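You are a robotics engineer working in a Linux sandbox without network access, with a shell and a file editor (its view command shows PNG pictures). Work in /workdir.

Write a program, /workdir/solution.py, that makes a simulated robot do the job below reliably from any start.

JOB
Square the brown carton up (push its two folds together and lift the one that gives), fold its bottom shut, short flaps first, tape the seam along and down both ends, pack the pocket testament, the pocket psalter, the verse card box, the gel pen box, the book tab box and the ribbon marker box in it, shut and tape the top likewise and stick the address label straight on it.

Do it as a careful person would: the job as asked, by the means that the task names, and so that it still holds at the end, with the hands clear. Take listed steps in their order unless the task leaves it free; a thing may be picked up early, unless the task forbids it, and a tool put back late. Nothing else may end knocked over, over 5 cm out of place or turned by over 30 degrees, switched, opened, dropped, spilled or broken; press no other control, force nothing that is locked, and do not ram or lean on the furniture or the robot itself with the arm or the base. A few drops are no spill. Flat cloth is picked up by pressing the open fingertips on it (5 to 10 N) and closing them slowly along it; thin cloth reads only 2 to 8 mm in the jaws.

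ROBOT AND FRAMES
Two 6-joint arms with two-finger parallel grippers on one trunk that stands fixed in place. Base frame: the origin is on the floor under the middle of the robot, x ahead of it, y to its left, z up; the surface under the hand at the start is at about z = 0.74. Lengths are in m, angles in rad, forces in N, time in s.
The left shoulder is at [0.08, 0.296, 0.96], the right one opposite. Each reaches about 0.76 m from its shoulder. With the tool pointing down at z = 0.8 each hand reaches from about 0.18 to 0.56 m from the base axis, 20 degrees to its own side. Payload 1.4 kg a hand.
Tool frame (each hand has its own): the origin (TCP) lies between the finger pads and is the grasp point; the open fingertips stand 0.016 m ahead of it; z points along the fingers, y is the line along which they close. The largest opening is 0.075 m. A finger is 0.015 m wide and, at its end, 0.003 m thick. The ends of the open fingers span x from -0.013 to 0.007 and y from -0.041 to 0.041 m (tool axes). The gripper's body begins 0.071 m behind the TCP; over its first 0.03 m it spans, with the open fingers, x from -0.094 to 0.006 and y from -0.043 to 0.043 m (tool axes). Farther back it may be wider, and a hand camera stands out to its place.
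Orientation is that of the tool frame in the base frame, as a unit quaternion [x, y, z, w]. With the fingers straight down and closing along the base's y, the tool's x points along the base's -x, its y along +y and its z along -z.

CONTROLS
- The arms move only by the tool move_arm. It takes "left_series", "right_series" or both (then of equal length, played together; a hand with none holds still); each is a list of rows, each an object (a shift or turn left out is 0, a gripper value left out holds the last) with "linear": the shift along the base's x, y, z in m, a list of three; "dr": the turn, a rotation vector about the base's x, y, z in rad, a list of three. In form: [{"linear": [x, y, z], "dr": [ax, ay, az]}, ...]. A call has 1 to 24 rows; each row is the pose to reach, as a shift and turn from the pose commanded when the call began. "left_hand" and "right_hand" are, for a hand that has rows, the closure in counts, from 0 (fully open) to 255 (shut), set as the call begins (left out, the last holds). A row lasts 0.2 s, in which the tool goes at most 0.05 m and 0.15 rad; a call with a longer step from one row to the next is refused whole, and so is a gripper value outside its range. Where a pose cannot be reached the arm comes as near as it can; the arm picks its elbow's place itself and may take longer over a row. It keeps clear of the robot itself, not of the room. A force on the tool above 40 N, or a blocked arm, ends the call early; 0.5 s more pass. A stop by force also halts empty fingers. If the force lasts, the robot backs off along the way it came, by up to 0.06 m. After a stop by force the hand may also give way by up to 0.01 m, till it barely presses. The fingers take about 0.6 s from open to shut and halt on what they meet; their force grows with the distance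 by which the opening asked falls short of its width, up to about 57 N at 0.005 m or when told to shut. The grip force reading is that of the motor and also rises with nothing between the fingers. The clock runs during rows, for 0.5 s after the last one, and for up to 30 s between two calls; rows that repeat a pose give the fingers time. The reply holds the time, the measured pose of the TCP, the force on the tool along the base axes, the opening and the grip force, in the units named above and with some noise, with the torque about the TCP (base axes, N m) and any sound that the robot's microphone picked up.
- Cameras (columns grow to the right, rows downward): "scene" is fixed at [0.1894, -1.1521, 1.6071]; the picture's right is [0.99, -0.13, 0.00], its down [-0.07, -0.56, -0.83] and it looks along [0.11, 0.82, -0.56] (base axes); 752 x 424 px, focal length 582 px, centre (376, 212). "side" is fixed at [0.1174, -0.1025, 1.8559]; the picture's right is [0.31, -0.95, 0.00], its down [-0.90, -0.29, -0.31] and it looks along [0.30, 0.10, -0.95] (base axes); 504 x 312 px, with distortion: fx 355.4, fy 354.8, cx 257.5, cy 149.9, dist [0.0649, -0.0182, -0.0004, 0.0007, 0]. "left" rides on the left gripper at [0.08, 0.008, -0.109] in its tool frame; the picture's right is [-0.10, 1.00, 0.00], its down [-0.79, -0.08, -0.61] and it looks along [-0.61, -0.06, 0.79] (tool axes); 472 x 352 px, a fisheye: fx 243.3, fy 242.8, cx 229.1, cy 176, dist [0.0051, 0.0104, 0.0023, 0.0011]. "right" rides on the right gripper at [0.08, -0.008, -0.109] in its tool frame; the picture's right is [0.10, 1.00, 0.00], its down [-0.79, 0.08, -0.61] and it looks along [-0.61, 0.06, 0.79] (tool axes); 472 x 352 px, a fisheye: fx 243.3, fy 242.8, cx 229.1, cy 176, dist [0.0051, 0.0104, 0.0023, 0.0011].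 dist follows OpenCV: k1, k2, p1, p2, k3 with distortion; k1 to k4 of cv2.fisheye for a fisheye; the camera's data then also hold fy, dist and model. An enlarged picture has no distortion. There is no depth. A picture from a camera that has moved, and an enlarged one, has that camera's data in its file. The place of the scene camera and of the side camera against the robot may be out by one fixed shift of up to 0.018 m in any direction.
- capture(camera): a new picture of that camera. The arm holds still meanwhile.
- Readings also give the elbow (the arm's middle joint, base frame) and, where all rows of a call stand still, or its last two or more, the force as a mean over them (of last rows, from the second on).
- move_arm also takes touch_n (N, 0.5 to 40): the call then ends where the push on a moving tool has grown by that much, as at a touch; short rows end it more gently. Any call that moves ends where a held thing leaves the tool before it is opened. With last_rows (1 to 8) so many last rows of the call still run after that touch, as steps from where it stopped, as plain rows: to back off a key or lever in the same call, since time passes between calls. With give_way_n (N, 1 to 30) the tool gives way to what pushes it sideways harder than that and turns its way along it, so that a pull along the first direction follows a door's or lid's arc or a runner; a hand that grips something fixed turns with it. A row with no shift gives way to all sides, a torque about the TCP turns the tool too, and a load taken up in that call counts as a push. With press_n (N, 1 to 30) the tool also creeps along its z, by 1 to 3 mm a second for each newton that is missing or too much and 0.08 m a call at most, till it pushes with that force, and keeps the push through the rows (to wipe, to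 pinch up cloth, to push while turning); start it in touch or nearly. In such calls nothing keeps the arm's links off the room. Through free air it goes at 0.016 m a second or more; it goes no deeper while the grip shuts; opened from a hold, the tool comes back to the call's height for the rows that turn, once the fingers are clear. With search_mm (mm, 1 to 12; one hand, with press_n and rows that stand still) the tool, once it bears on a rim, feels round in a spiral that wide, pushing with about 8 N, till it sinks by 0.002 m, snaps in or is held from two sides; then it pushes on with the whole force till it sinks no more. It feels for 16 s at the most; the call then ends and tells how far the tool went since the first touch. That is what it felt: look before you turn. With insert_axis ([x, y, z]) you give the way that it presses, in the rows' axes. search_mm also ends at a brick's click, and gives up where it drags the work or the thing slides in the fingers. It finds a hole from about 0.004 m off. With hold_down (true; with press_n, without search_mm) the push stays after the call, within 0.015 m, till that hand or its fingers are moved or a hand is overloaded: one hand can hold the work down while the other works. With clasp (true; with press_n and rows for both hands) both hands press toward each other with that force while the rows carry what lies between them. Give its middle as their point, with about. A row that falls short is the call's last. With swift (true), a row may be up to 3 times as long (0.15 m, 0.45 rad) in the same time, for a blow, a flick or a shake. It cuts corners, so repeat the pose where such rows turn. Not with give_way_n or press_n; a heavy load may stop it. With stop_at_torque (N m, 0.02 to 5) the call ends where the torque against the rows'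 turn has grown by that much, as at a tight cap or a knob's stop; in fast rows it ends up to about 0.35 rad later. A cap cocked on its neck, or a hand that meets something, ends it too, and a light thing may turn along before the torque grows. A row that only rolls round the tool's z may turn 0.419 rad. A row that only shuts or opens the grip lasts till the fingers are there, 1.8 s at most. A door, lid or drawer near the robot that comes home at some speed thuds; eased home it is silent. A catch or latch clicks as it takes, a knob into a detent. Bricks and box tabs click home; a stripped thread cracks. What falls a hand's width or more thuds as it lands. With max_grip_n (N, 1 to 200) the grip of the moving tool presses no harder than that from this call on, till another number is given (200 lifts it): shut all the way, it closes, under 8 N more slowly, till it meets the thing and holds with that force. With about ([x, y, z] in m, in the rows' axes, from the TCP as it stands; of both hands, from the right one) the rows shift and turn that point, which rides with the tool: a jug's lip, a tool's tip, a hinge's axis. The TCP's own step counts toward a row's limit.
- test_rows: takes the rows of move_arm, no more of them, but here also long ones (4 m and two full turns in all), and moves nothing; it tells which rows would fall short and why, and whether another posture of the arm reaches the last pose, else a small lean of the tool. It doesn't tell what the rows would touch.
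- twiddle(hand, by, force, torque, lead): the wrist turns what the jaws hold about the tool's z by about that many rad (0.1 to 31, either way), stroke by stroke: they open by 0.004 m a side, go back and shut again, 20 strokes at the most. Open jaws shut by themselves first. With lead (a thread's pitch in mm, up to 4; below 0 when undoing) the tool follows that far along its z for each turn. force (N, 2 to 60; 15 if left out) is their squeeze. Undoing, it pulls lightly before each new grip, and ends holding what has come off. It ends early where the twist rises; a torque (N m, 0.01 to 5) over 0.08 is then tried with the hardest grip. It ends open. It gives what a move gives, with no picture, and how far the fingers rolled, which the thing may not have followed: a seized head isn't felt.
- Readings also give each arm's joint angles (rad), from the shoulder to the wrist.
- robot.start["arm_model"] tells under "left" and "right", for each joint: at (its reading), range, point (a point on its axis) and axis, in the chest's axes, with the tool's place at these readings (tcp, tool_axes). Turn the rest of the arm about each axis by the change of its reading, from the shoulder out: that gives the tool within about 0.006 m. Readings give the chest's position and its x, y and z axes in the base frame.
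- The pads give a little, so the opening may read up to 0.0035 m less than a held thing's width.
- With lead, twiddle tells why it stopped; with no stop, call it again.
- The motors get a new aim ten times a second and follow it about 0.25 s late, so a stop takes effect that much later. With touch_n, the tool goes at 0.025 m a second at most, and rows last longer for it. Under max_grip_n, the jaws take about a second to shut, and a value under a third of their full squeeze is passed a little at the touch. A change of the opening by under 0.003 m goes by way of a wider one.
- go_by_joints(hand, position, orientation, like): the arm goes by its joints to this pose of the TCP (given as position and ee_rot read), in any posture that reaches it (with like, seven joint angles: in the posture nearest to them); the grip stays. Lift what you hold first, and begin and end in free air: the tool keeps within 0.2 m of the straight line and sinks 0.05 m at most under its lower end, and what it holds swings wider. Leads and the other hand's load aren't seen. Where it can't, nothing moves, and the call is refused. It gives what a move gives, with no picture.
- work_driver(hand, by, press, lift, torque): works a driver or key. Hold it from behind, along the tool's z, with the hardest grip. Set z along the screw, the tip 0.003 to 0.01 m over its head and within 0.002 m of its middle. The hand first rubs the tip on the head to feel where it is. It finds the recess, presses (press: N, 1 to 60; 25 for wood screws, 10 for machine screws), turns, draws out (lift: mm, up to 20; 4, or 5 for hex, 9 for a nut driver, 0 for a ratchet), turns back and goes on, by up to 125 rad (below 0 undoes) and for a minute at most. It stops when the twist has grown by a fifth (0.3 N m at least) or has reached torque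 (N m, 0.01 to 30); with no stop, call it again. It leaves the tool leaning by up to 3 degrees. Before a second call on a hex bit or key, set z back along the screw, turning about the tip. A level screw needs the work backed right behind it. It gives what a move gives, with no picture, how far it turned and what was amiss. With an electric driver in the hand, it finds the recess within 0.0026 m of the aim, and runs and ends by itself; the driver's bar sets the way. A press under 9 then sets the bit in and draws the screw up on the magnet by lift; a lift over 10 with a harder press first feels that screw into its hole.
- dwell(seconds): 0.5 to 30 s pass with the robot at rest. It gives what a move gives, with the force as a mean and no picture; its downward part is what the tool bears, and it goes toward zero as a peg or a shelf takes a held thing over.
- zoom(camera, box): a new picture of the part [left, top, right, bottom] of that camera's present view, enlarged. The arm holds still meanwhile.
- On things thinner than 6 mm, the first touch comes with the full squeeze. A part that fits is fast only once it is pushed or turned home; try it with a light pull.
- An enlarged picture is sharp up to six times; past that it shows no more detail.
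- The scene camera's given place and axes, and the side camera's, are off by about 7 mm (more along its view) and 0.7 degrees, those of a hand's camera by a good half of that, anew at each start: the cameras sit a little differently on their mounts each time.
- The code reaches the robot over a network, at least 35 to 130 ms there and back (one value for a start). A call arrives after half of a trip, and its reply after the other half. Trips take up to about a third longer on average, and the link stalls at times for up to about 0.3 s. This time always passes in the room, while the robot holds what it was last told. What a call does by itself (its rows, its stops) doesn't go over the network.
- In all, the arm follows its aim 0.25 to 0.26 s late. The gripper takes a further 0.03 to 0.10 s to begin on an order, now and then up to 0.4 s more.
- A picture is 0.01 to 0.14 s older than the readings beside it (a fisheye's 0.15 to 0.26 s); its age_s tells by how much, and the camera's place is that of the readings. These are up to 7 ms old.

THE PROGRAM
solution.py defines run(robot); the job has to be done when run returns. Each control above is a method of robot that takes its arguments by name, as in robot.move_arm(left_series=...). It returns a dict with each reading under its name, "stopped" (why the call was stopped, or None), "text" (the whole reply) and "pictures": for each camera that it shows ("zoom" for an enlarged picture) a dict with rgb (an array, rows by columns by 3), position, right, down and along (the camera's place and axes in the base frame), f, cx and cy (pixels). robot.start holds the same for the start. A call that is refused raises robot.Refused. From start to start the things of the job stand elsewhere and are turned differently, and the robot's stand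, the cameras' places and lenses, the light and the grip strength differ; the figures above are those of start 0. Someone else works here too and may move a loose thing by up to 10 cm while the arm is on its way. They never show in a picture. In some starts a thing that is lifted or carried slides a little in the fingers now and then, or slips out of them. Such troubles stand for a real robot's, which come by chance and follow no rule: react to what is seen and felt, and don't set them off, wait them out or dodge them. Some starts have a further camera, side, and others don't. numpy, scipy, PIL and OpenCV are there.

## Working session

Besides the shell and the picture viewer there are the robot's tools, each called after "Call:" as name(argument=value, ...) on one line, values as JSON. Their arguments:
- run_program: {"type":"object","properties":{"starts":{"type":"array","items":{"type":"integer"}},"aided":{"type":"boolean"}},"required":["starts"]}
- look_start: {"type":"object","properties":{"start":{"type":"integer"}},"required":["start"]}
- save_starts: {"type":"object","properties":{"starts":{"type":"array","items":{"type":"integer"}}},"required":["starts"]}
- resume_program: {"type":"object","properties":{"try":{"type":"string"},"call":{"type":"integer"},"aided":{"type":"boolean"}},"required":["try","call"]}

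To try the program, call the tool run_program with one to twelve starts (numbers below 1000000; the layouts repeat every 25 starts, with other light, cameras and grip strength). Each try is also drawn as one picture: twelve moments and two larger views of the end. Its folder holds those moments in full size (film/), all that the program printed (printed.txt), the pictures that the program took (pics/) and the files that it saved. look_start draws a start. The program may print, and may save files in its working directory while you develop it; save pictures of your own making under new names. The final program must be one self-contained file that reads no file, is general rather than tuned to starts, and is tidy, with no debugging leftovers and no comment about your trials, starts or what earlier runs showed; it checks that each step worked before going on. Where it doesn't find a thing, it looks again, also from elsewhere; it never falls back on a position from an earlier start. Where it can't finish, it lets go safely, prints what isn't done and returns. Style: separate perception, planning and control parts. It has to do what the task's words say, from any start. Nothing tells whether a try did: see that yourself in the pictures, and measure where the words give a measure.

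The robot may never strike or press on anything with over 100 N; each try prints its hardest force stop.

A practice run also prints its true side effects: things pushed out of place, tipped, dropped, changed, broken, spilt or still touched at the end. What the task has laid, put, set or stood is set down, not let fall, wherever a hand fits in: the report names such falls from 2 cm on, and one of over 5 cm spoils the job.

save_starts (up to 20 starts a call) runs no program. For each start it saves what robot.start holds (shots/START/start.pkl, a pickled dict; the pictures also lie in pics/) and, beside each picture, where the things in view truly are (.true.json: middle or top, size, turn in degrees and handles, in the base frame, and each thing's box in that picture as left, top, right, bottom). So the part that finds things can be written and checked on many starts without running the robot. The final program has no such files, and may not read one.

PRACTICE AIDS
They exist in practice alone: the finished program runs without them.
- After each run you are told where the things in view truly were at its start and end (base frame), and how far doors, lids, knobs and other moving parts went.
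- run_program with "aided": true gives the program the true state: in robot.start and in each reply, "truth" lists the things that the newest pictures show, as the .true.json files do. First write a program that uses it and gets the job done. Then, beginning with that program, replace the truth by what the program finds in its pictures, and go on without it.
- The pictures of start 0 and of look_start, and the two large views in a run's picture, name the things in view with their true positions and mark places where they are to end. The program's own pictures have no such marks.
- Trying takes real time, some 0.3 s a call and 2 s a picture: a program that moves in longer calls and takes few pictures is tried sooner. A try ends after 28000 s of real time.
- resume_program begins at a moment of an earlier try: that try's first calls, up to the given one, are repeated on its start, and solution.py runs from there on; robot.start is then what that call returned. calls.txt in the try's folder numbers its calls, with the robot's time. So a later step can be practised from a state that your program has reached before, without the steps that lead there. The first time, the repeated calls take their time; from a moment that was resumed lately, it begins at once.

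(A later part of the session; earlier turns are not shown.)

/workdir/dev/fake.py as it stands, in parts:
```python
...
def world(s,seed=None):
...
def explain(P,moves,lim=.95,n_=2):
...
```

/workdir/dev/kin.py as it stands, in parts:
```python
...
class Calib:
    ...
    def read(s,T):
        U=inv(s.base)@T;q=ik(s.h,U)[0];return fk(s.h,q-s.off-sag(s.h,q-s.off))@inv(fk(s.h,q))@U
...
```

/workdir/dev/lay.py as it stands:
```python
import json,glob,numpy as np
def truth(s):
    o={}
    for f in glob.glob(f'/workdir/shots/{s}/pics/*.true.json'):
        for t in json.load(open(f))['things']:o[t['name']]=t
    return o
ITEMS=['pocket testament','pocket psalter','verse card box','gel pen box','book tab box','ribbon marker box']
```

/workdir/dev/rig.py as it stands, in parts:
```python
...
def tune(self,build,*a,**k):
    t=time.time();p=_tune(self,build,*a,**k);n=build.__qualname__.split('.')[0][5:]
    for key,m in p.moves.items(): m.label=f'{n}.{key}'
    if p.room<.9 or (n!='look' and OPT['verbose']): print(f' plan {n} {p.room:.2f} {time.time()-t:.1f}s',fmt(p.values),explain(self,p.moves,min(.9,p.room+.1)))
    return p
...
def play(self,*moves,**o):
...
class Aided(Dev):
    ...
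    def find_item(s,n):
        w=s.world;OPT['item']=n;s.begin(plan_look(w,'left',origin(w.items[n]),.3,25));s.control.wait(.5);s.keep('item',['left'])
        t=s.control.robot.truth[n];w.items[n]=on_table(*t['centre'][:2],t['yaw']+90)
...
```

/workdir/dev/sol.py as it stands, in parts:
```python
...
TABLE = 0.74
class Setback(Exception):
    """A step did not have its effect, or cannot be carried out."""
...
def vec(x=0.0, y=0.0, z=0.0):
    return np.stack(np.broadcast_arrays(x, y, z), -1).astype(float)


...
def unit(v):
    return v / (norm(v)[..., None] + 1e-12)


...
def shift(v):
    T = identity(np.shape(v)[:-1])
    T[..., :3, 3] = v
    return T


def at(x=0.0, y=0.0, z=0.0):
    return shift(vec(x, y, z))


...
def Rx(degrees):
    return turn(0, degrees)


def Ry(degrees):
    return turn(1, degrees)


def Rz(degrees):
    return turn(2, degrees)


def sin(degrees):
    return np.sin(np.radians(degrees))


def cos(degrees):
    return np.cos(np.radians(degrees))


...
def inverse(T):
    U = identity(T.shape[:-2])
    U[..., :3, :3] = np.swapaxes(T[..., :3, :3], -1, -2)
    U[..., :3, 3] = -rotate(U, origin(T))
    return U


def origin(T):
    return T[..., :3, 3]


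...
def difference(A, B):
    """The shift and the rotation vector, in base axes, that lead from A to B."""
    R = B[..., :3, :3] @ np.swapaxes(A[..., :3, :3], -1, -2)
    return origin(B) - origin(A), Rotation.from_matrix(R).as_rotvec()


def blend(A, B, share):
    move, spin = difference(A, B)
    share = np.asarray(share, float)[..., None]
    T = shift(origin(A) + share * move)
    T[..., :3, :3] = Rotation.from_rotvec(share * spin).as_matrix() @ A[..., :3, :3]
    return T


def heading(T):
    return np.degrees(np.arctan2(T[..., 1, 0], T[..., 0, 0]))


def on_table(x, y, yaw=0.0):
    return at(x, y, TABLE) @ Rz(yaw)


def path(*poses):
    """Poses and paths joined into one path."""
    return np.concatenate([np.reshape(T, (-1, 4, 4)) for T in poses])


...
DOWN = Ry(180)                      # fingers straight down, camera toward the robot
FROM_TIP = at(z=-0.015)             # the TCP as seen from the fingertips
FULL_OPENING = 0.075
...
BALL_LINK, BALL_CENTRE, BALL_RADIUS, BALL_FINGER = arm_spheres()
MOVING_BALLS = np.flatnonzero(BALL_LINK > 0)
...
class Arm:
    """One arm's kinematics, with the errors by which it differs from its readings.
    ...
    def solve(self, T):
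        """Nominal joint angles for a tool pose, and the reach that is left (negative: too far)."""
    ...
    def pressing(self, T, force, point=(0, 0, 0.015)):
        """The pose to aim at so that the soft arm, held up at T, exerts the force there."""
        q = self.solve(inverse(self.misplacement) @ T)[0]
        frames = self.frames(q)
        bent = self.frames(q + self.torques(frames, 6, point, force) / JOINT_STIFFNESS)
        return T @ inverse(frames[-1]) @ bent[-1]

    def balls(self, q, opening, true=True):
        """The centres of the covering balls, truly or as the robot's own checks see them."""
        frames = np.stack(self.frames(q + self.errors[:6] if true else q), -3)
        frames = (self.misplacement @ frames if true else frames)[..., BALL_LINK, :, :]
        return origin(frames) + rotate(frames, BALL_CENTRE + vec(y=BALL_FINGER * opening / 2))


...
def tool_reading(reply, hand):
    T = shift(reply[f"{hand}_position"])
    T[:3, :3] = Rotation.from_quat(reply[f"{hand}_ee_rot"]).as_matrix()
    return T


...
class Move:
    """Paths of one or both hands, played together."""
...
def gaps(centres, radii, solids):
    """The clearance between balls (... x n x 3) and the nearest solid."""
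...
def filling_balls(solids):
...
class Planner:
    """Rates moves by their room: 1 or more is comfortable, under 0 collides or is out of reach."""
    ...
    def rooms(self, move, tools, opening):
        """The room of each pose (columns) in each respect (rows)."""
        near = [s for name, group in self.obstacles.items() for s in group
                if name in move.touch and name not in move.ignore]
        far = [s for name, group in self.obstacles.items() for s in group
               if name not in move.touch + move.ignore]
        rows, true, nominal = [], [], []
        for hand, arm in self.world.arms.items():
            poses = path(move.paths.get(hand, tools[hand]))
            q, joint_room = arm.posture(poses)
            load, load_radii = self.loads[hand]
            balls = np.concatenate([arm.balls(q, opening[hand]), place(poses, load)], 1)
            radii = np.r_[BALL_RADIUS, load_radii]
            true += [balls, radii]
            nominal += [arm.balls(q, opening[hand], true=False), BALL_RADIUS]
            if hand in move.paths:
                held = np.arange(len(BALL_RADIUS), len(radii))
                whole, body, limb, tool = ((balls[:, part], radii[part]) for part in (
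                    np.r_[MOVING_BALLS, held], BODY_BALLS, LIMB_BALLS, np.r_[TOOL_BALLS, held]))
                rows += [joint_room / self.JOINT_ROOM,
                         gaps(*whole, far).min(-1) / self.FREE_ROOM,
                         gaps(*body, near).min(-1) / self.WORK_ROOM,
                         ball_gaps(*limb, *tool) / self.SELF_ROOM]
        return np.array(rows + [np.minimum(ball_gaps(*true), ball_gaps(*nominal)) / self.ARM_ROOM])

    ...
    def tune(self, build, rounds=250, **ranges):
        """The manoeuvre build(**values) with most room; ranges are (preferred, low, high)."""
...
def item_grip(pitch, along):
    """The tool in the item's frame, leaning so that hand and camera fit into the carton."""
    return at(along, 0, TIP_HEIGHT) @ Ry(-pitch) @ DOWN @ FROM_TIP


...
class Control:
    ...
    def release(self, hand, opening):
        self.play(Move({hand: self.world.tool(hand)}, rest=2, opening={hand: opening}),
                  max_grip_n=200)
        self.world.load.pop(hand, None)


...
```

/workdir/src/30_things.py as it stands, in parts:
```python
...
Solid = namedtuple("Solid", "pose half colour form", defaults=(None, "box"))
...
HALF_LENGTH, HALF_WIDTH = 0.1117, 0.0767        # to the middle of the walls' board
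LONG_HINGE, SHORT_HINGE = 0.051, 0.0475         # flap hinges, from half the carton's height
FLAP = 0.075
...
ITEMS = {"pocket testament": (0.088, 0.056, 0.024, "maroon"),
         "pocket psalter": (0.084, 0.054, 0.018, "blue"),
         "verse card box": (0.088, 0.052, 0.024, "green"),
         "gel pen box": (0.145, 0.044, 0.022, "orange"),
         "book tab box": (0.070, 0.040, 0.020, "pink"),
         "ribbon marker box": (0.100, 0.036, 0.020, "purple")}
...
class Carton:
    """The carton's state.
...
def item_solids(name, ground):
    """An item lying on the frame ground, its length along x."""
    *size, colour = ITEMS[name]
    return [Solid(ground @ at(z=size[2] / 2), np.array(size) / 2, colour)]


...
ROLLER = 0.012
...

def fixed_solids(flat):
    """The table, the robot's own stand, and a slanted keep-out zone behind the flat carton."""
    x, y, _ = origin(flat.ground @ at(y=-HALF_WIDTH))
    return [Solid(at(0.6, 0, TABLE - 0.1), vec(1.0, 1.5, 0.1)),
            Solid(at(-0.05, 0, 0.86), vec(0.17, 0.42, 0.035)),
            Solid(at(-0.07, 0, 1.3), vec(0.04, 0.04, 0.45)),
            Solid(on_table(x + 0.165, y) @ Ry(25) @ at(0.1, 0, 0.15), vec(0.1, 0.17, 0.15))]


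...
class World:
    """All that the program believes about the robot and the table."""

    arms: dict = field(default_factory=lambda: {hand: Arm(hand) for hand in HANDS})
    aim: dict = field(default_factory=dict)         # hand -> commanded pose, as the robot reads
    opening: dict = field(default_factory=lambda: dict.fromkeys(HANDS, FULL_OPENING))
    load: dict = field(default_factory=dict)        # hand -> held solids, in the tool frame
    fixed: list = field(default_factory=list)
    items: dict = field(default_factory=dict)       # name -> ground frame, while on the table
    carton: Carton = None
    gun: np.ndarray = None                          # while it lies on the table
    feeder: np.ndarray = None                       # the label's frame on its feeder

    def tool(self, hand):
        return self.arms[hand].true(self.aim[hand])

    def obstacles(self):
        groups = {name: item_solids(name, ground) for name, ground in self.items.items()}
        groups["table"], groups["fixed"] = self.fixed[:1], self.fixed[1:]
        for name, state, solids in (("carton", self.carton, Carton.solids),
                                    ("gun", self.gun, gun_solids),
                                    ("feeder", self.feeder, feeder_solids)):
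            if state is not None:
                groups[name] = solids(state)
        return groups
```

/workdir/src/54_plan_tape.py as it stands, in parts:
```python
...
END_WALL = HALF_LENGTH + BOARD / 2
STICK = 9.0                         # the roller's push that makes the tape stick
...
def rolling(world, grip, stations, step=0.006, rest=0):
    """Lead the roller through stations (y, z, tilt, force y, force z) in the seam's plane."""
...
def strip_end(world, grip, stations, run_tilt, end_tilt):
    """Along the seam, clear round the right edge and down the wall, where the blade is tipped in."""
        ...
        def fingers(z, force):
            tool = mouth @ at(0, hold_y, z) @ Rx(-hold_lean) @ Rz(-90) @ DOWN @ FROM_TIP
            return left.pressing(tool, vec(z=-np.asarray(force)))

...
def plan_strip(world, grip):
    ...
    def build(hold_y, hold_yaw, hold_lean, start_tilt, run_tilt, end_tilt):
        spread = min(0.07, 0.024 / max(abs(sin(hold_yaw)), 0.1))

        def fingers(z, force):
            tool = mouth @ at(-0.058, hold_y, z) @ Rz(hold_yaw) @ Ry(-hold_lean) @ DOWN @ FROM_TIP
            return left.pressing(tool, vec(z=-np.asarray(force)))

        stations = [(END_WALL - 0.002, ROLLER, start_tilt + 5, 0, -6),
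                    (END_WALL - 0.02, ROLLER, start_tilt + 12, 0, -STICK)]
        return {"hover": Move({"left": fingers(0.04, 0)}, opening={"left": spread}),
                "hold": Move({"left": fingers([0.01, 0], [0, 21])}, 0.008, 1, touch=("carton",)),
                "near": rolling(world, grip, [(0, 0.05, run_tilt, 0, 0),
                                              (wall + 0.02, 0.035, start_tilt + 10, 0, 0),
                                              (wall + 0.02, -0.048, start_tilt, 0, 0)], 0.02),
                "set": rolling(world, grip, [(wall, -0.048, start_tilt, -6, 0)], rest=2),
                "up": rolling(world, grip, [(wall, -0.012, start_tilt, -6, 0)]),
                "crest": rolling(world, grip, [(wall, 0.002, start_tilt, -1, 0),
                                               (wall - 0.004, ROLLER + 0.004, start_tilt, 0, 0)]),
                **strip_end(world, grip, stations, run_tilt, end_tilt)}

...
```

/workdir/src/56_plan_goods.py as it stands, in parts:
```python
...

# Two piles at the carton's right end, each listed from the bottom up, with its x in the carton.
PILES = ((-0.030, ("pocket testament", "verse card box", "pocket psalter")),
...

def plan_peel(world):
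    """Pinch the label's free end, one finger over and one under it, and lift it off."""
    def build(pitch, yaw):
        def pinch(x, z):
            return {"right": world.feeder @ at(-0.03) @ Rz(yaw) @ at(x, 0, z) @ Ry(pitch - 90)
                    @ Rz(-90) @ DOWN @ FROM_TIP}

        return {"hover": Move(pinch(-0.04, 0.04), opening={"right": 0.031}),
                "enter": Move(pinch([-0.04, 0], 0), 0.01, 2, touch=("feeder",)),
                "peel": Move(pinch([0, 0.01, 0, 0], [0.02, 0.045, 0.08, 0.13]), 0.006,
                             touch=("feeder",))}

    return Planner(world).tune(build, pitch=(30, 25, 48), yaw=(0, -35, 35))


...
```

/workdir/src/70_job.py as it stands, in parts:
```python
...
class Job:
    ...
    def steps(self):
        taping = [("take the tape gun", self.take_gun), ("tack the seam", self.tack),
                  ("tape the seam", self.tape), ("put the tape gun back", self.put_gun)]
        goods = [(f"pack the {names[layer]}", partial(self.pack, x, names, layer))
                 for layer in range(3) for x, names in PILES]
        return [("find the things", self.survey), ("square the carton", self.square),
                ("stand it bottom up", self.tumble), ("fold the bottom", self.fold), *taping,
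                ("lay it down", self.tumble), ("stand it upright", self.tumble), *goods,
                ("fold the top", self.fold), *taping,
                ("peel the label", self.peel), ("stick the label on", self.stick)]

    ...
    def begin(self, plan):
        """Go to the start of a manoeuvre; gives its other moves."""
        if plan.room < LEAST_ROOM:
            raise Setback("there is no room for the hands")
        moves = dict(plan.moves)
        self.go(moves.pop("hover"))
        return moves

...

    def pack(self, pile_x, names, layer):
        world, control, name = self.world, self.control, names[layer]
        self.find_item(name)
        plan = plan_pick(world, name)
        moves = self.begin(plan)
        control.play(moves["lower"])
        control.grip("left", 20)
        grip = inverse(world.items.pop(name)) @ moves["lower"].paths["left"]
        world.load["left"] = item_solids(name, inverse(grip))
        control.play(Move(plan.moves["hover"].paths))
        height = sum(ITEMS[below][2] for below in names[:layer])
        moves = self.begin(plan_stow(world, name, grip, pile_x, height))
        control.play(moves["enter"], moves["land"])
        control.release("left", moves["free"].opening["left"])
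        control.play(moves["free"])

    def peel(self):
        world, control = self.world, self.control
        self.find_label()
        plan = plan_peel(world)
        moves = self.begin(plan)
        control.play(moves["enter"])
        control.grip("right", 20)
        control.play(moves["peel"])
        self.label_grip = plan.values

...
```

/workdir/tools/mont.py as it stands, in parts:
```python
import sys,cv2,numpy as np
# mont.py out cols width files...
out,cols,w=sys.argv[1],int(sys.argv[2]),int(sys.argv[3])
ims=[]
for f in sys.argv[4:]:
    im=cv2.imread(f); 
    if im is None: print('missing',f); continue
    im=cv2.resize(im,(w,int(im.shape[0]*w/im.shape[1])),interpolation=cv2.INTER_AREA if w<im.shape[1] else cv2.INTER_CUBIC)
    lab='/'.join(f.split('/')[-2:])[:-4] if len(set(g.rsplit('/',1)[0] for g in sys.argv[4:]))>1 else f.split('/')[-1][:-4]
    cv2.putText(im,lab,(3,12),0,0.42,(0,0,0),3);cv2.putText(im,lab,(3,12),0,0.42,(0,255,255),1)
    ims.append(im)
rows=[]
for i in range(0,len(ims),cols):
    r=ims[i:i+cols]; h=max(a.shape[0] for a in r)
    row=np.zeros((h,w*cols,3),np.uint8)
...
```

View /workdir/view/a.png

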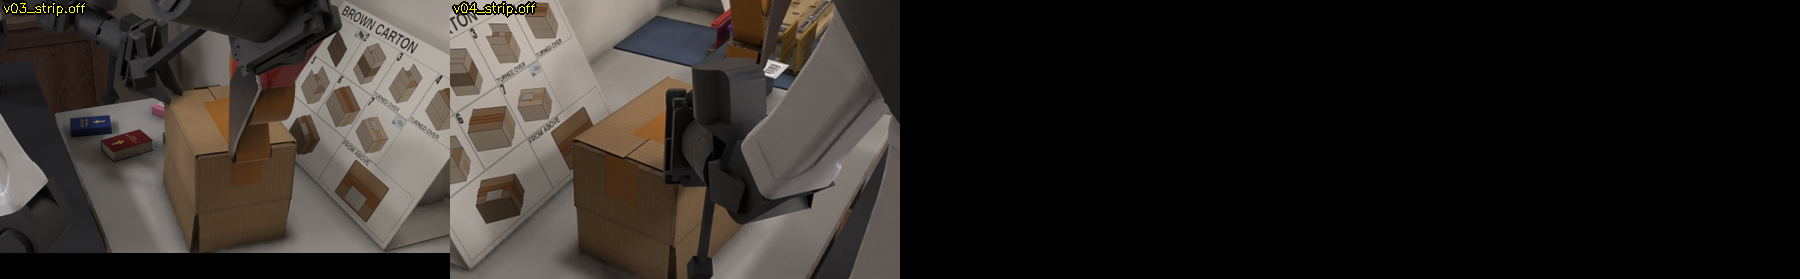

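```bash
cd /workdir; tail -4 runs/054_start10/calls.txt | cut -c1-300; W=220 tools/log | tail -16 | head -8; ls runs/054_start10 runs/054_start10/film | tr '\n' ' '; python3 tools/mont.py a 2 800 $(ls runs/054_start10/film/* | tail -2)
```

```text
174 457.3 s dwell
175 457.4 s capture
176 460.4 s move_arm
177 460.4 s zoom
 plan pick -3.73 0.2s pitch=31 roll=-8 hover:l.joint[0]=-3.73[-25 31 20 72 9 139] lower:l.joint[0]=-3.72[-26 39 22 61 9 139]
in go
 self.control.play(Move({hand: way},0.048,opening=opening))
 ~~~~~~~~~~~~~~~~~^^^^^^^^^^^^^^^^^^^^^^^^^^^^^^^^^^^^^^^^^^^
 File "/workdir/dev/rig.py",line 41,in play
 try:_play(self,m,**o)
 ~~~~~^^^^^^^^^^^^
 File "/workdir/dev/sol.py",line 1150,in play
runs/054_start10: calls.txt film film.png log.txt look_100_carton.pkl look_127_carton.pkl look_152_carton.pkl look_172_carton.pkl look_175_item.pkl pics printed.txt snap05.pkl snap06.pkl snap07.pkl snap08.pkl snap09.pkl snap10.pkl solution.py v01_carton.png v02_grip.png v03_strip.off.png v04_strip.off.png v05_carton.png v06_grip.png v07_carton.png v08_carton.png v09_fail.png  runs/054_start10/film: 00_211s.png 01_228s.png 02_240s.png 03_279s.png 04_294s.png 05_312s.png 06_328s.png 07_350s.png 08_370s.png 09_414s.png 10_438s.png 11_460s.png 
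```

View /workdir/view/a.png

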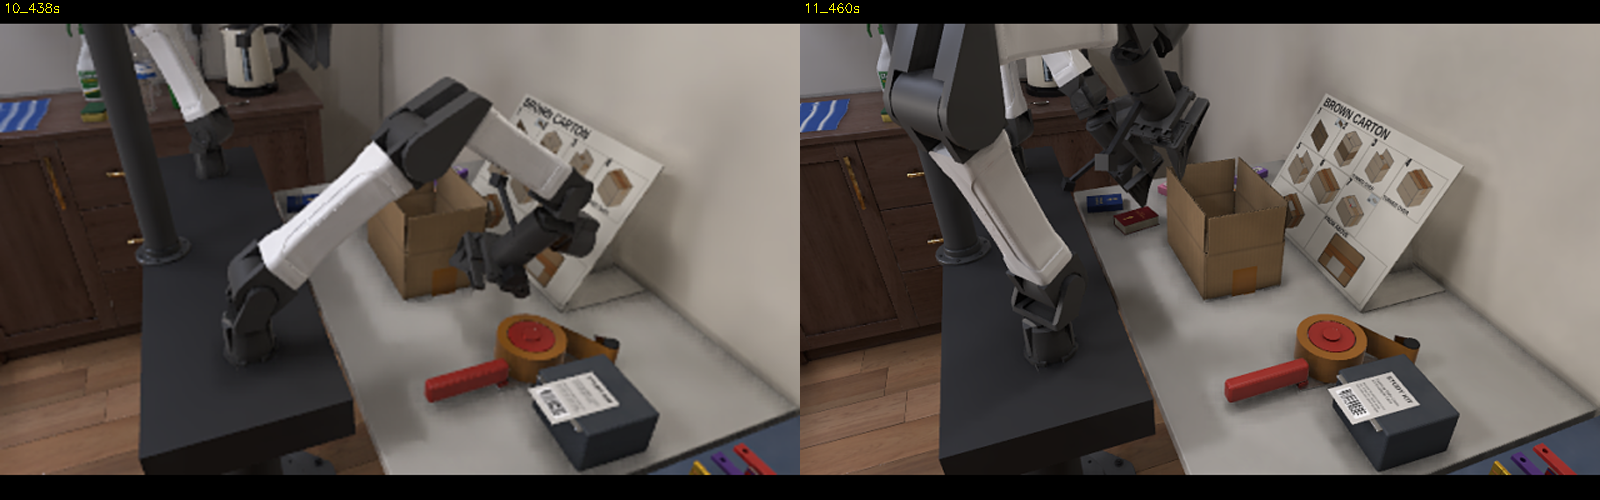

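```bash
cd /workdir
cat > solution.py <<'E'
import sys; sys.path.insert(0,'/workdir/dev')
from sol import *
def run(robot):
    A=Arm('left');T0=tool_reading(robot.start,'left');f=open('log.txt','w',buffering=1)
    def ok(T):
        rows=[{'linear':m.tolist(),'dr':s.tolist()} for m,s in zip(*difference(T0,path(at(.12)@T,T)))]
        return robot.test_rows(left_series=rows)['text']
    for y,z,p,yaw in [(.19,.75,35,0),(.19,.78,35,0),(.19,.81,35,0),(.19,.84,35,0),(.19,.87,35,0),(.19,.9,35,0),(.19,.70,35,0),(.3,.75,35,0),(.42,.78,35,0),(.5,.78,35,0),(.19,.75,0,0),(.19,.75,0,-90),(.3,.75,0,-90),(.05,.8,35,-30)]:
        lo,hi=.12,.42;last=''
        for i in range(6):
            x=(lo+hi)/2;T=at(x,y,z)@Rz(yaw)@Ry(-p)@DOWN@FROM_TIP;t=ok(T)
            if 'short' in t and 'row 2' in t: lo=x;last=t
            else: hi=x
        T=at(hi,y,z)@Rz(yaw)@Ry(-p)@DOWN@FROM_TIP;q=A.solve(T)[0];b=A.balls(q,.075);m=np.flatnonzero(BALL_LINK>=3);k=m[(b[m,0]-BALL_RADIUS[m]).argmin()]
        print(y,z,p,yaw,round(hi,3),b[k].round(3),BALL_RADIUS[k],np.degrees(q).round(),last[last.find('row 2'):][:70].replace('\n',' '),file=f)
    print(ok(T0@at(.01)),'\n',last,file=f)
E
```

```text
(no output)
```

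Call:
run_program(starts=[10], aided=true)

```text
start 10: the program ran to its end; ended at 5 s after 85 calls; force stops 0; side effects: none; picture: runs/055_start10/film.png
truly, at the start (base frame, m): brown carton middle [0.387, -0.009, 0.742], turned -100.0 degrees; pocket testament middle [0.304, 0.186, 0.752], turned -78.0 degrees; brown carton inside top [0.343, -0.001, 0.818], turned -100.0 degrees; pocket psalter middle [0.255, 0.299, 0.749], turned 80.0 degrees; verse card box middle [0.423, 0.167, 0.752], turned -91.0 degrees; gel pen box middle [0.547, 0.259, 0.751], turned -179.0 degrees; book tab box middle [0.431, 0.303, 0.75], turned -149.0 degrees; ribbon marker box middle [0.648, 0.311, 0.75], turned -68.0 degrees; address label middle [0.446, -0.493, 0.815], turned -92.0 degrees; brown carton back bottom flap middle [0.274, -0.142, 0.751], turned to 0.0 degrees (shut 90.0, open 0.0); brown carton front bottom flap middle [0.3, 0.006, 0.742], turned to 0.0 degrees (shut 90.0, open 0.0); brown carton left bottom flap middle [0.309, 0.04, 0.748], turned to 0.0 degrees (shut 90.0, open 0.0); brown carton right bottom flap middle [0.272, -0.177, 0.744], turned to -0.0 degrees (shut 90.0, open 0.0); brown carton back wall middle [0.362, -0.157, 0.751], turned to 178.0 degrees (shut 90.0, open 0.0); brown carton left wall middle [0.393, 0.026, 0.748], turned to 2.0 degrees (shut 90.0, open 0.0); brown carton right wall middle [0.356, -0.192, 0.744], turned to 2.0 degrees (shut 90.0, open 0.0)
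truly, at the end (base frame, m): brown carton middle [0.387, -0.009, 0.742], turned -100.0 degrees; pocket testament middle [0.304, 0.186, 0.752], turned -78.0 degrees; brown carton inside top [0.343, -0.001, 0.818], turned -100.0 degrees; pocket psalter middle [0.255, 0.299, 0.749], turned 80.0 degrees; verse card box middle [0.423, 0.167, 0.752], turned -91.0 degrees; gel pen box middle [0.547, 0.259, 0.751], turned -179.0 degrees; book tab box middle [0.431, 0.303, 0.75], turned -149.0 degrees; ribbon marker box middle [0.648, 0.311, 0.75], turned -68.0 degrees; address label middle [0.446, -0.493, 0.815], turned -92.0 degrees; brown carton back bottom flap middle [0.274, -0.142, 0.751], turned to 0.0 degrees (shut 90.0, open 0.0); brown carton front bottom flap middle [0.3, 0.006, 0.742], turned to 0.0 degrees (shut 90.0, open 0.0); brown carton left bottom flap middle [0.309, 0.04, 0.748], turned to 0.0 degrees (shut 90.0, open 0.0); brown carton right bottom flap middle [0.272, -0.177, 0.744], turned to -0.0 degrees (shut 90.0, open 0.0); brown carton back wall middle [0.362, -0.157, 0.751], turned to 178.0 degrees (shut 90.0, open 0.0); brown carton left wall middle [0.393, 0.026, 0.748], turned to 2.0 degrees (shut 90.0, open 0.0); brown carton right wall middle [0.356, -0.192, 0.744], turned to 2.0 degrees (shut 90.0, open 0.0)
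truly, parts that move: brown carton back bottom flap turns from 90 (shut) to 0 (open) degrees: 0 at the start, 0 to 0 on the way, 0 at the end; brown carton front bottom flap turns from 90 (shut) to 0 (open) degrees: 0 at the start, 0 to 0 on the way, 0 at the end; brown carton left bottom flap turns from 90 (shut) to 0 (open) degrees: 0 at the start, 0 to 0 on the way, 0 at the end; brown carton right bottom flap turns from 90 (shut) to 0 (open) degrees: -0 at the start, -0 to -0 on the way, -0 at the end; brown carton back wall turns from 90 (shut) to 0 (open) degrees: 178 at the start, 178 to 178 on the way, 178 at the end; brown carton left wall turns from 90 (shut) to 0 (open) degrees: 2 at the start, 2 to 2 on the way, 2 at the end; brown carton right wall turns from 90 (shut) to 0 (open) degrees: 2 at the start, 2 to 2 on the way, 2 at the end
```

```bash
cd /workdir; W=400 tools/log
```

```text
0.19 0.75 35 0 0.326 [0.177 0.19 0.809] 0.02 [-29. 14. 65. -21. -16. -24.] row 2 (row 2: the arm would meet the robot's body; short by 0.004 m an
0.19 0.78 35 0 0.326 [0.177 0.19 0.839] 0.02 [-29. 5. 64. -10. -16. -24.] row 2 (row 2: the arm would meet the robot's body; short by 0.005 m an
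0.19 0.81 35 0 0.312 [0.163 0.19 0.869] 0.02 [-31. -5. 63. 1. -17. -26.] row 2 (row 2: the arm would meet the robot's body; short by 0.004 m an
0.19 0.84 35 0 0.218 [0.069 0.19 0.899] 0.02 [-51. -31. 69. 28. -26. -45.] row 2 (row 2: the arm would meet the robot's body; short by 0.005 m an
0.19 0.87 35 0 0.148 [-0.001 0.19 0.929] 0.02 [-80. -39. 64. 58. -34. -77.] row 2 (row 2: the arm would meet the robot's body; short by 0.005 m an
0.19 0.9 35 0 0.153 [0.004 0.19 0.959] 0.02 [-77. -40. 57. 64. -34. -75.] row 2 (row 2: the arm would meet the robot's body; short by 0.006 m an
0.19 0.7 35 0 0.275 [0.126 0.19 0.759] 0.02 [-37. 29. 75. -43. -20. -32.] row 2 (row 2: the arm would meet the robot's body; short by 0.006 m an
0.3 0.75 35 0 0.326 [0.177 0.3 0.809] 0.02 [0. 10. 73. -28. -0. -0.] row 2 (row 2: the arm would meet the robot's body; short by 0.004 m an
0.42 0.78 35 0 0.326 [0.177 0.42 0.839] 0.02 [31. 6. 62. -9. 17. 26.] row 2 (row 2: the arm would meet the robot's body; short by 0.005 m an
0.5 0.78 35 0 0.125 [-0.024 0.5 0.839] 0.02 [91. 5. 60. 26. 35. 91.] 
0.19 0.75 0 0 0.181 [0.093 0.19 0.884] 0.02 [-34. 10. 62. 18. -0. -34.] row 2 (row 2: the arm would meet the robot's body; short by 0.007 m an
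0.19 0.75 0 -90 0.228 [0.173 0.186 0.825] 0.008 [-43. 15. 55. 20. 0. 47.] row 2 (row 2: the arm would meet the robot's body; short by 0.004 m an
0.3 0.75 0 -90 0.228 [0.173 0.296 0.825] 0.008 [-15. 6. 68. 17. 0. 75.] row 2 (row 2: the arm would meet the robot's body; short by 0.004 m an
0.05 0.8 35 -30 0.359 [0.23 0.124 0.859] 0.02 [-42. 18. 40. -3. -7. -10.] row 2 (row 2: the arm would meet the other arm; short by 0.005 m and 0
left hand would fall short: row 1 (row 1: joint 4 at its end (1 is at the shoulder); short by 0.025 m and 0.0 rad; another posture of the arm reaches the last pose) 
 left hand would fall short: row 2 (row 2: the arm would meet the other arm; short by 0.005 m and 0.0 rad; no clear posture reaches the last pose from here; it does with the tool turned by [-0.192,0.105,-0.157] rad about the base axes)
```

```bash
cd /workdir
python3 - <<'E'
p='src/30_things.py';s=open(p).read()
s=s.replace('''def fixed_solids(flat):
    """The table, the robot's own stand, and a slanted keep-out zone behind the flat carton."""''','''STAND = [Solid(at(0.0, 0, 0.829), vec(0.152, 0.455, 0.042)), Solid(at(-0.07, 0, 1.3), vec(0.04, 0.04, 0.45))]


def fixed_solids(flat):
    """The table, and a slanted keep-out zone behind the flat carton, where the sheet leans."""''')
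s=s.replace('''            Solid(at(-0.05, 0, 0.86), vec(0.17, 0.42, 0.035)),
            Solid(at(-0.07, 0, 1.3), vec(0.04, 0.04, 0.45)),
''','')
open(p,'w').write(s)
p='src/50_planning.py';s=open(p).read()
s=s.replace('''                rows += [joint_room / self.JOINT_ROOM,
                         gaps(*whole, far).min(-1) / self.FREE_ROOM,
''','''                free = np.c_[gaps(*whole, far + STAND), gaps(*nominal[-2:], STAND)[:, MOVING_BALLS]]
                rows += [joint_room / self.JOINT_ROOM, free.min(-1) / self.FREE_ROOM,
''')
open(p,'w').write(s)
p='src/54_plan_tape.py';s=open(p).read()
a=s.index('        stations = [(END_WALL - 0.002');b=s.index('        return {"hover": Move({"left": fingers(0.04')
s=s[:a]+'''        stations = [(END_WALL - 0.02, ROLLER, start_tilt + 8, 0, -STICK - 2)]
'''+s[b:]
a=s.index('                "crest"');b=s.index('                **strip_end(world, grip, stations')
s=s[:a]+'''                "crest": rolling(world, grip, [(wall, 0, start_tilt, -3.5, 0),
                                               (wall - 0.002, 0.009, start_tilt, -1.5, -3),
                                               (END_WALL + 0.006, ROLLER, start_tilt, 0, -STICK - 2)]),
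'''+s[b:]
open(p,'w').write(s)
E
cat > dev/t19.py <<'E'
from fake import *
def pick(w,name,pr,rr):
    L,W=ITEMS[name][:2];P=Planner(w);o=[]
    for yaw in (0,180):
        g=w.items[name]@Rz(yaw)
        def build(pitch,roll,along):
            t=g@Rx(roll)@item_grip(pitch,along)
            return {"hover":Move({"left":at(z=.04)@t},opening={"left":min(.075,W+.02)},touch=tuple(w.items)),"lower":Move({"left":t},touch=("table",*w.items),ignore=(name,))}
        o.append(P.tune(build,50,pitch=pr,roll=rr,along=(.01,-.015,.025)))
    p=max(o,key=lambda p:p.room);return p.room,explain(P,p.moves,.4,1)
n=[0,0,0]
for s in range(25):
    w=world(s);x,y,_=origin(w.carton.ground);w.carton=Carton(on_table(np.clip(.42,x-.06,x+.05),np.clip(-.04,y-.12,y-.01)),3,90)
    for name in ITEMS:
        a,e=pick(w,name,(35,28,42),(0,-8,8))
        if a>.3:n[0]+=1;continue
        b,e2=pick(w,name,(15,-30,60),(0,-20,20));n[1 if b>.3 else 2]+=1;g=w.items[name]
        print(s,name.split()[-2][:3]+name[-3:],origin(g)[:2].round(2),round((heading(g)+90)%180-90),f'{a:.1f}',e[:13],f'{b:.1f}',e2[:13] if b<.3 else '')
print(n)
E
tools/py dev/t19.py
```

```text
0 pocter [0.28 0.27] 14 -0.1 hover:l.free[ 1.3 
0 carbox [0.63 0.26] 57 -0.5 hover:l.free[ 1.2 
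2 penbox [0.66 0.33] 82 -1.8 hover:l.joint 1.4 
4 pocter [0.25 0.36] -21 -1.3 hover:l.free[ 1.1 
7 marbox [0.73 0.21] 41 -2.8 hover:l.joint 1.2 
8 pocter [0.21 0.29] 26 -2.3 hover:l.free[ 1.0 
10 pocter [0.26 0.3 ] -10 -1.5 hover:l.free[ 2.1 
16 marbox [0.75 0.25] 44 -4.0 hover:l.joint 0.2 hover:l.joint
17 pocent [0.27 0.31] -1 -0.7 hover:l.free[ 1.0 
17 pocter [0.21 0.41] 8 -2.3 hover:l.free[ 1.1 
17 carbox [0.64 0.43] -86 -1.2 hover:l.joint 1.8 
18 penbox [0.64 0.24] -89 -0.6 hover:l.joint 1.9 
18 marbox [0.76 0.25] 69 -8.0 hover:l.joint -3.9 hover:l.joint
19 marbox [0.72 0.3 ] -40 -1.4 hover:l.joint 1.1 
22 penbox [0.67 0.08] -86 -2.2 hover:l.joint 0.7 
23 pocent [0.26 0.1 ] 15 -0.9 hover:l.joint 1.5 
[134, 14, 2]
```

```bash
cd /workdir; python3 - <<'E'
p='src/56_plan_goods.py';s=open(p).read()
a=s.index('# Two piles');b=s.index('def plan_peel')
s=s[:a]+'''# The goods in the order of packing, each with the x of its pile at the carton's right end.
PILES = {"pocket testament": -0.030, "gel pen box": 0.036, "pocket psalter": -0.030,
         "ribbon marker box": 0.036, "verse card box": -0.030, "book tab box": 0.036}
FLOOR = 0.008                       # the carton's floor over the table
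TIP_HEIGHT = 0.009                  # of the fingertips over the underside of what they hold


def item_grip(name, pitch, roll):
    """The tool in the item's frame, leaning so that hand and camera fit into the carton."""
    along = max(0.012, ITEMS[name][0] / 2 - 0.035)
    return at(along, 0, TIP_HEIGHT) @ Rx(roll) @ Ry(-pitch) @ DOWN @ FROM_TIP


def plan_pick(world, name, rounds=60):
    planner, opening = Planner(world), min(FULL_OPENING, ITEMS[name][1] + 0.022)
    work = dict(touch=("table", *world.items), ignore=(name,))

    def tuned(ground):
        def build(pitch, roll):
            tool = ground @ item_grip(name, pitch, roll)
            return {"hover": Move({"left": at(z=0.05) @ tool}, opening={"left": opening}),
                    "lower": Move({"left": tool}, 0.015, 1, **work)}

        return planner.tune(build, rounds, pitch=(35, 30, 40), roll=(0, -4, 4))

    return max((tuned(world.items[name] @ Rz(yaw)) for yaw in (0, 180)), key=lambda plan: plan.room)


def drag_goal(world, name):
    """The nearest place with a free way to it at which an item can be picked up."""
    ground = world.items[name]
    others = [s for key, group in world.obstacles().items() if key not in (name, "table") for s in group]
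    balls, radii = filling_balls(item_solids(name, ground))
    needed = min(0.008, gaps(balls, radii, others).min() - 0.001)
    for length in np.arange(0.03, 0.26, 0.025):
        for bearing in range(0, 360, 20):
            way = length * vec(cos(bearing), sin(bearing))
            goal = shift(way) @ ground
            inward = way @ (vec(0.46, 0.28, TABLE) - origin(ground)) > 0
            swept = balls + np.linspace(0, way, 12)[:, None]
            if inward and gaps(swept, radii, others).min() >= needed:
                if plan_pick(replace(world, items={**world.items, name: goal}), name, 0).room > 0.9:
                    return shift(way + 0.006 * unit(way)) @ ground
    raise Setback(f"there is no way to bring the {name} within reach")


def plan_drag(world, name, goal):
    """Press the fingertips on an item and draw it over the table."""
    ground, arm = world.items[name], world.arms["left"]
    outward, way = origin(ground) - origin(arm.foot), origin(goal) - origin(ground)
    bearing = np.degrees(np.arctan2(outward[1], outward[0]))
    work = dict(touch=("table", *world.items), ignore=(name,))

    def build(pitch, yaw, short):
        def finger(share, z, force):
            tool = (shift(origin(ground) + share * way) @ Rz(bearing) @ at(-short, 0, ITEMS[name][2] + z)
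                    @ Rz(yaw) @ Ry(-pitch) @ DOWN @ at(-0.006) @ FROM_TIP)
            return {"left": arm.pressing(tool, force * (vec(z=-1) + 0.45 * share * unit(way)))}

        return {"hover": Move(finger(0, 0.04, 0), opening={"left": 0.016}),
                "press": Move(finger(0, 0, 6), 0.008, 1, **work),
                "draw": Move(finger(1, 0, 6), 0.01, 1, **work),
                "free": Move(finger(1, 0.05, 0), 0.015, **work)}

    return Planner(world).tune(build, pitch=(25, -10, 66), yaw=(0, -60, 60), short=(0, 0, 0.012))


def plan_stow(world, name, grip):
    """Lower the held item on its pile, the hand leaning away from the nearer long wall."""
    length, width = ITEMS[name][:2]
    pile_x = PILES[name]
    height = sum(ITEMS[other][2] for other in world.packed if PILES[other] == pile_x)
    floor = world.carton.ground @ at(z=FLOOR + height)
    nearest_end = length / 2 - HALF_LENGTH + 0.008
    inside = dict(touch=("carton", "table", "packed"))

    def build(y, lean, entry_x, entry_y, entry_lean):
        def tool(x, y, z, lean):
            return floor @ at(x, y, z + abs(sin(lean)) * width / 2) @ Ry(-lean) @ Rz(-90) @ grip

        lean *= np.sign(pile_x)
        rim = 2 * LONG_HINGE + FLAP - height
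        way = blend(tool(entry_x, y + entry_y, rim + 0.025, entry_lean), tool(pile_x, y, 0.03, lean),
                    np.linspace(0, 1, 9))
        return {"hover": Move({"left": way[0]}, **inside),
                "enter": Move({"left": way[1:]}, 0.02, **inside),
                "land": Move({"left": tool(pile_x, y, 0.002, lean)}, 0.007, 1, **inside),
                "free": Move({"left": way[::-1]}, 0.03, opening={"left": width + 0.007}, **inside)}

    plan = Planner(world).tune(build, y=(max(-0.052, nearest_end), nearest_end, -0.02), lean=(10, 0, 18),
                               entry_x=(pile_x / 3, -0.03, 0.03), entry_y=(0.005, 0, 0.04),
                               entry_lean=(5, -10, 25))
    return plan, floor @ at(pile_x, plan.values["y"]) @ Rz(90)


'''+s[b:]
open(p,'w').write(s)
p='src/30_things.py';s=open(p).read()
s=s.replace('''    carton: Carton = None
''','''    packed: dict = field(default_factory=dict)      # name -> ground frame, once in the carton
    carton: Carton = None
''').replace('''        for name, state, solids in (("carton"''','''        groups["packed"] = [s for name, ground in self.packed.items() for s in item_solids(name, ground)]
        for name, state, solids in (("carton"''')
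open(p,'w').write(s)
p='src/70_job.py';s=open(p).read()
s=s.replace('''        goods = [(f"pack the {names[layer]}", partial(self.pack, x, names, layer))
                 for layer in range(3) for x, names in PILES]
''','''        goods = [(f"pack the {name}", partial(self.pack, name)) for name in PILES]
''')
a=s.index('    def pack(');b=s.index('    def peel(')
s=s[:a]+'''    def pack(self, name):
        world, control = self.world, self.control
        self.find_item(name)
        plan = plan_pick(world, name)
        if plan.room < 0.3:
            goal = drag_goal(world, name)
            control.play(*self.begin(plan_drag(world, name, goal)).values())
            world.items[name] = goal
            self.find_item(name)
            plan = plan_pick(world, name)
        control.play(self.begin(plan)["lower"])
        control.grip("left", 20)
        grip = item_grip(name, plan.values["pitch"], 0)
        del world.items[name]
        world.load["left"] = item_solids(name, inverse(grip))
        control.play(Move(plan.moves["hover"].paths))
        plan, berth = plan_stow(world, name, grip)
        moves = self.begin(plan)
        control.play(moves["enter"], moves["land"])
        control.release("left", moves["free"].opening["left"])
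        world.packed[name] = berth
        control.play(moves["free"])

'''+s[b:]
open(p,'w').write(s)
p='dev/rig.py';s=open(p).read()
s=s.replace("if p.room<.9 or (n!='look' and OPT['verbose']):","if (p.room<.9 or (n!='look' and OPT['verbose'])) and not (n=='pick' and (a==(0,) or p.room<-1)):")
open(p,'w').write(s)
E
tools/sol "rig.Aided,10,54,10,16,shots=('stow.land','flaps.bend','flaps.lock','flaps.near','flaps.shut','flaps.free')"; tools/dry
```

```text
 plan pick -0.00 0.1s pitch=30 roll=4 hover:l.free[0]=0.04 lower:l.free[0]=-0.00
 plan drag 1.34 0.1s pitch=18.1 yaw=60 short=0.00333
 plan pick -0.00 0.1s pitch=30 roll=4 hover:l.free[0]=0.04 lower:l.free[0]=-0.00
 plan stow 0.77 1.8s y=-0.0506 lean=12.6 entry_x=-0.00768 entry_y=0.00575 entry_lean=2.42 land:l.work[0]=0.85 free:l.work[0]=0.77
 plan pick 1.92 0.0s pitch=35 roll=0
 plan pick 1.92 0.0s pitch=35 roll=0
 plan stow 0.98 0.0s y=-0.0312 lean=16.6 entry_x=-0.00426 entry_y=0 entry_lean=5
 plan drag 1.14 0.1s pitch=12.3 yaw=60 short=0.00256
Traceback (most recent call last):
  File "/workdir/dev/rig.py", line 121, in run
    try:S[i][1]()
        ~~~~~~~^^
  File "/workdir/dev/sol.py", line 1357, in pack
    control.play(self.begin(plan)["lower"])
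                 ~~~~~~~~~~^^^^^^
  File "/workdir/dev/sol.py", line 1252, in begin
    raise Setback("there is no room for the hands")
sol.Setback: there is no room for the hands
```

Call:
resume_program(try="054_start10", call=172, aided=true)

```text
start 10: the program ran to its end; ended at 619 s after 78 calls; force stops 0; side effects: verse card box was let fall 4 cm into its place; picture: runs/056_start10/film.png
truly, at the start (base frame, m): brown carton middle [0.387, -0.009, 0.742], turned -100.0 degrees; pocket testament middle [0.304, 0.186, 0.752], turned -78.0 degrees; brown carton inside top [0.343, -0.001, 0.818], turned -100.0 degrees; pocket psalter middle [0.255, 0.299, 0.749], turned 80.0 degrees; verse card box middle [0.423, 0.167, 0.752], turned -91.0 degrees; gel pen box middle [0.547, 0.259, 0.751], turned -179.0 degrees; book tab box middle [0.431, 0.303, 0.75], turned -149.0 degrees; ribbon marker box middle [0.648, 0.311, 0.75], turned -68.0 degrees; address label middle [0.446, -0.493, 0.815], turned -92.0 degrees; brown carton back bottom flap middle [0.274, -0.142, 0.751], turned to 0.0 degrees (shut 90.0, open 0.0); brown carton front bottom flap middle [0.3, 0.006, 0.742], turned to 0.0 degrees (shut 90.0, open 0.0); brown carton left bottom flap middle [0.309, 0.04, 0.748], turned to 0.0 degrees (shut 90.0, open 0.0); brown carton right bottom flap middle [0.272, -0.177, 0.744], turned to -0.0 degrees (shut 90.0, open 0.0); brown carton back wall middle [0.362, -0.157, 0.751], turned to 178.0 degrees (shut 90.0, open 0.0); brown carton left wall middle [0.393, 0.026, 0.748], turned to 2.0 degrees (shut 90.0, open 0.0); brown carton right wall middle [0.356, -0.192, 0.744], turned to 2.0 degrees (shut 90.0, open 0.0)
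truly, at the end (base frame, m): brown carton middle [0.496, -0.03, 0.793], turned -88.0 degrees; pocket testament middle [0.391, -0.095, 0.759], turned -179.0 degrees; pocket psalter middle [0.392, -0.089, 0.78], turned 1.0 degrees; verse card box middle [0.425, 0.167, 0.752], turned -89.0 degrees; gel pen box middle [0.457, -0.061, 0.759], turned 179.0 degrees; book tab box middle [0.431, 0.303, 0.75], turned -149.0 degrees; ribbon marker box middle [0.457, -0.086, 0.78], turned -179.0 degrees; address label middle [0.446, -0.493, 0.815], turned -92.0 degrees; brown carton left top flap middle [0.415, 0.081, 0.878], turned to 1.0 degrees (shut 90.0, open 0.0); brown carton left wall middle [0.416, 0.082, 0.793], turned to 91.8 degrees (shut 90.0, open 0.0); brown carton left bottom flap middle [0.416, 0.044, 0.746], turned to 89.9 degrees (shut 90.0, open 0.0); brown carton back top flap middle [0.343, -0.03, 0.881], turned to 1.2 degrees (shut 90.0, open 0.0); brown carton front top flap middle [0.497, -0.03, 0.882], turned to -1.1 degrees (shut 90.0, open 0.0); brown carton right top flap middle [0.423, -0.143, 0.878], turned to -1.5 degrees (shut 90.0, open 0.0); brown carton front bottom flap middle [0.458, -0.031, 0.742], turned to 90.2 degrees (shut 90.0, open 0.0); brown carton back wall middle [0.343, -0.03, 0.792], turned to 88.2 degrees (shut 90.0, open 0.0)
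truly, parts that move: brown carton back bottom flap turns from 90 (shut) to 0 (open) degrees: 0 at the start, 0 to 90.3 on the way, 89.8 at the end; brown carton front bottom flap turns from 90 (shut) to 0 (open) degrees: 0 at the start, 0 to 90.3 on the way, 90.2 at the end; brown carton left bottom flap turns from 90 (shut) to 0 (open) degrees: 0 at the start, 0 to 90.3 on the way, 89.9 at the end; brown carton right bottom flap turns from 90 (shut) to 0 (open) degrees: -0 at the start, -0 to 90.3 on the way, 89.9 at the end; brown carton back wall turns from 90 (shut) to 0 (open) degrees: 178 at the start, 87.9 to 178 on the way, 88.2 at the end; brown carton left wall turns from 90 (shut) to 0 (open) degrees: 2 at the start, 2 to 92.1 on the way, 91.8 at the end; brown carton right wall turns from 90 (shut) to 0 (open) degrees: 2 at the start, 2 to 92.1 on the way, 91.8 at the end; brown carton left top flap turns from 90 (shut) to 0 (open) degrees: 1.1 at the start, 1 to 1.1 on the way, 1 at the end
```

```bash
cd /workdir; W=170 tools/log '==|stow\.(l|f)|drag\.|flaps|Error|Setback'; tools/v 4 450 'v*.[blnsf]*'
```

```text
== step 10 call 172 pack the pocket testament
 #177 464s drag.press l:e[0 0 4] F[-1 0 20] | carton[0.5,-0.028,0.792] y-90.0 t90 testament[0.304,0.186,0.752] y-78.0 t0
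 #178 466s drag.draw l:e[-7 -19 4] F[-4 -6 19] | carton[0.5,-0.028,0.792] y-90.0 t90 testament[0.329,0.222,0.752] y-78.0 t0
 #179 467s drag.free l:e[0 -2 -2] F[-1 2 -3] | carton[0.5,-0.028,0.792] y-90.0 t90 testament[0.331,0.228,0.752] y-79.0 t0
 #190 494s stow.land l:e[0 1 0] F[0 0 1] | carton[0.498,-0.029,0.792] y-88.0 t90 testament[0.395,-0.095,0.771] y-180.0 t12
 #193 498s stow.free l:e[0 0 -2] F[1 0 -2] | carton[0.496,-0.03,0.793] y-88.0 t90 testament[0.393,-0.094,0.759] y-179.0 t0
== step 11 call 193 pack the gel pen box
 #203 522s stow.land l:e[-2 1 0] F[1 -1 2] | carton[0.496,-0.03,0.793] y-88.0 t90 box[0.453,-0.061,0.769] y178.0 t16
 #206 526s stow.free l:e[2 1 -2] F[-8 8 -4] | carton[0.497,-0.03,0.792] y-88.0 t90 box[0.457,-0.061,0.758] y179.0 t0
== step 12 call 206 pack the pocket psalter
 #211 538s drag.press l:e[-1 -1 4] F[-1 1 23] | carton[0.497,-0.03,0.792] y-88.0 t90 psalter[0.255,0.299,0.749] y80.0 t0
 #212 542s drag.draw l:e[-35 7 3] F[-7 3 16] | carton[0.497,-0.03,0.792] y-88.0 t90 psalter[0.336,0.269,0.749] y81.0 t0
 #213 543s drag.free l:e[1 -1 -1] F[-3 1 -2] | carton[0.497,-0.03,0.792] y-88.0 t90 psalter[0.347,0.267,0.749] y82.0 t0
 #224 569s stow.land l:e[0 1 1] F[0 0 2] | carton[0.497,-0.03,0.792] y-88.0 t90 psalter[0.394,-0.089,0.788] y1.0 t15
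 #227 573s stow.free l:e[-1 -1 -3] F[-3 2 -4] | carton[0.496,-0.03,0.793] y-88.0 t90 psalter[0.392,-0.089,0.78] y1.0 t0
== step 13 call 227 pack the ribbon marker box
 #238 599s stow.land l:e[0 1 1] F[0 -1 2] | carton[0.497,-0.03,0.793] y-88.0 t90 box[0.455,-0.087,0.785] y-179.0 t17
 #241 603s stow.free l:e[0 1 1] F[-8 6 -3] | carton[0.496,-0.03,0.793] y-88.0 t90 box[0.457,-0.086,0.78] y-179.0 t0
== step 14 call 241 pack the verse card box
 raise Setback(trouble)
sol.Setback: stopped in row 3 (left hand): the held thing left the tool; the commanded pose is now the measured one
```

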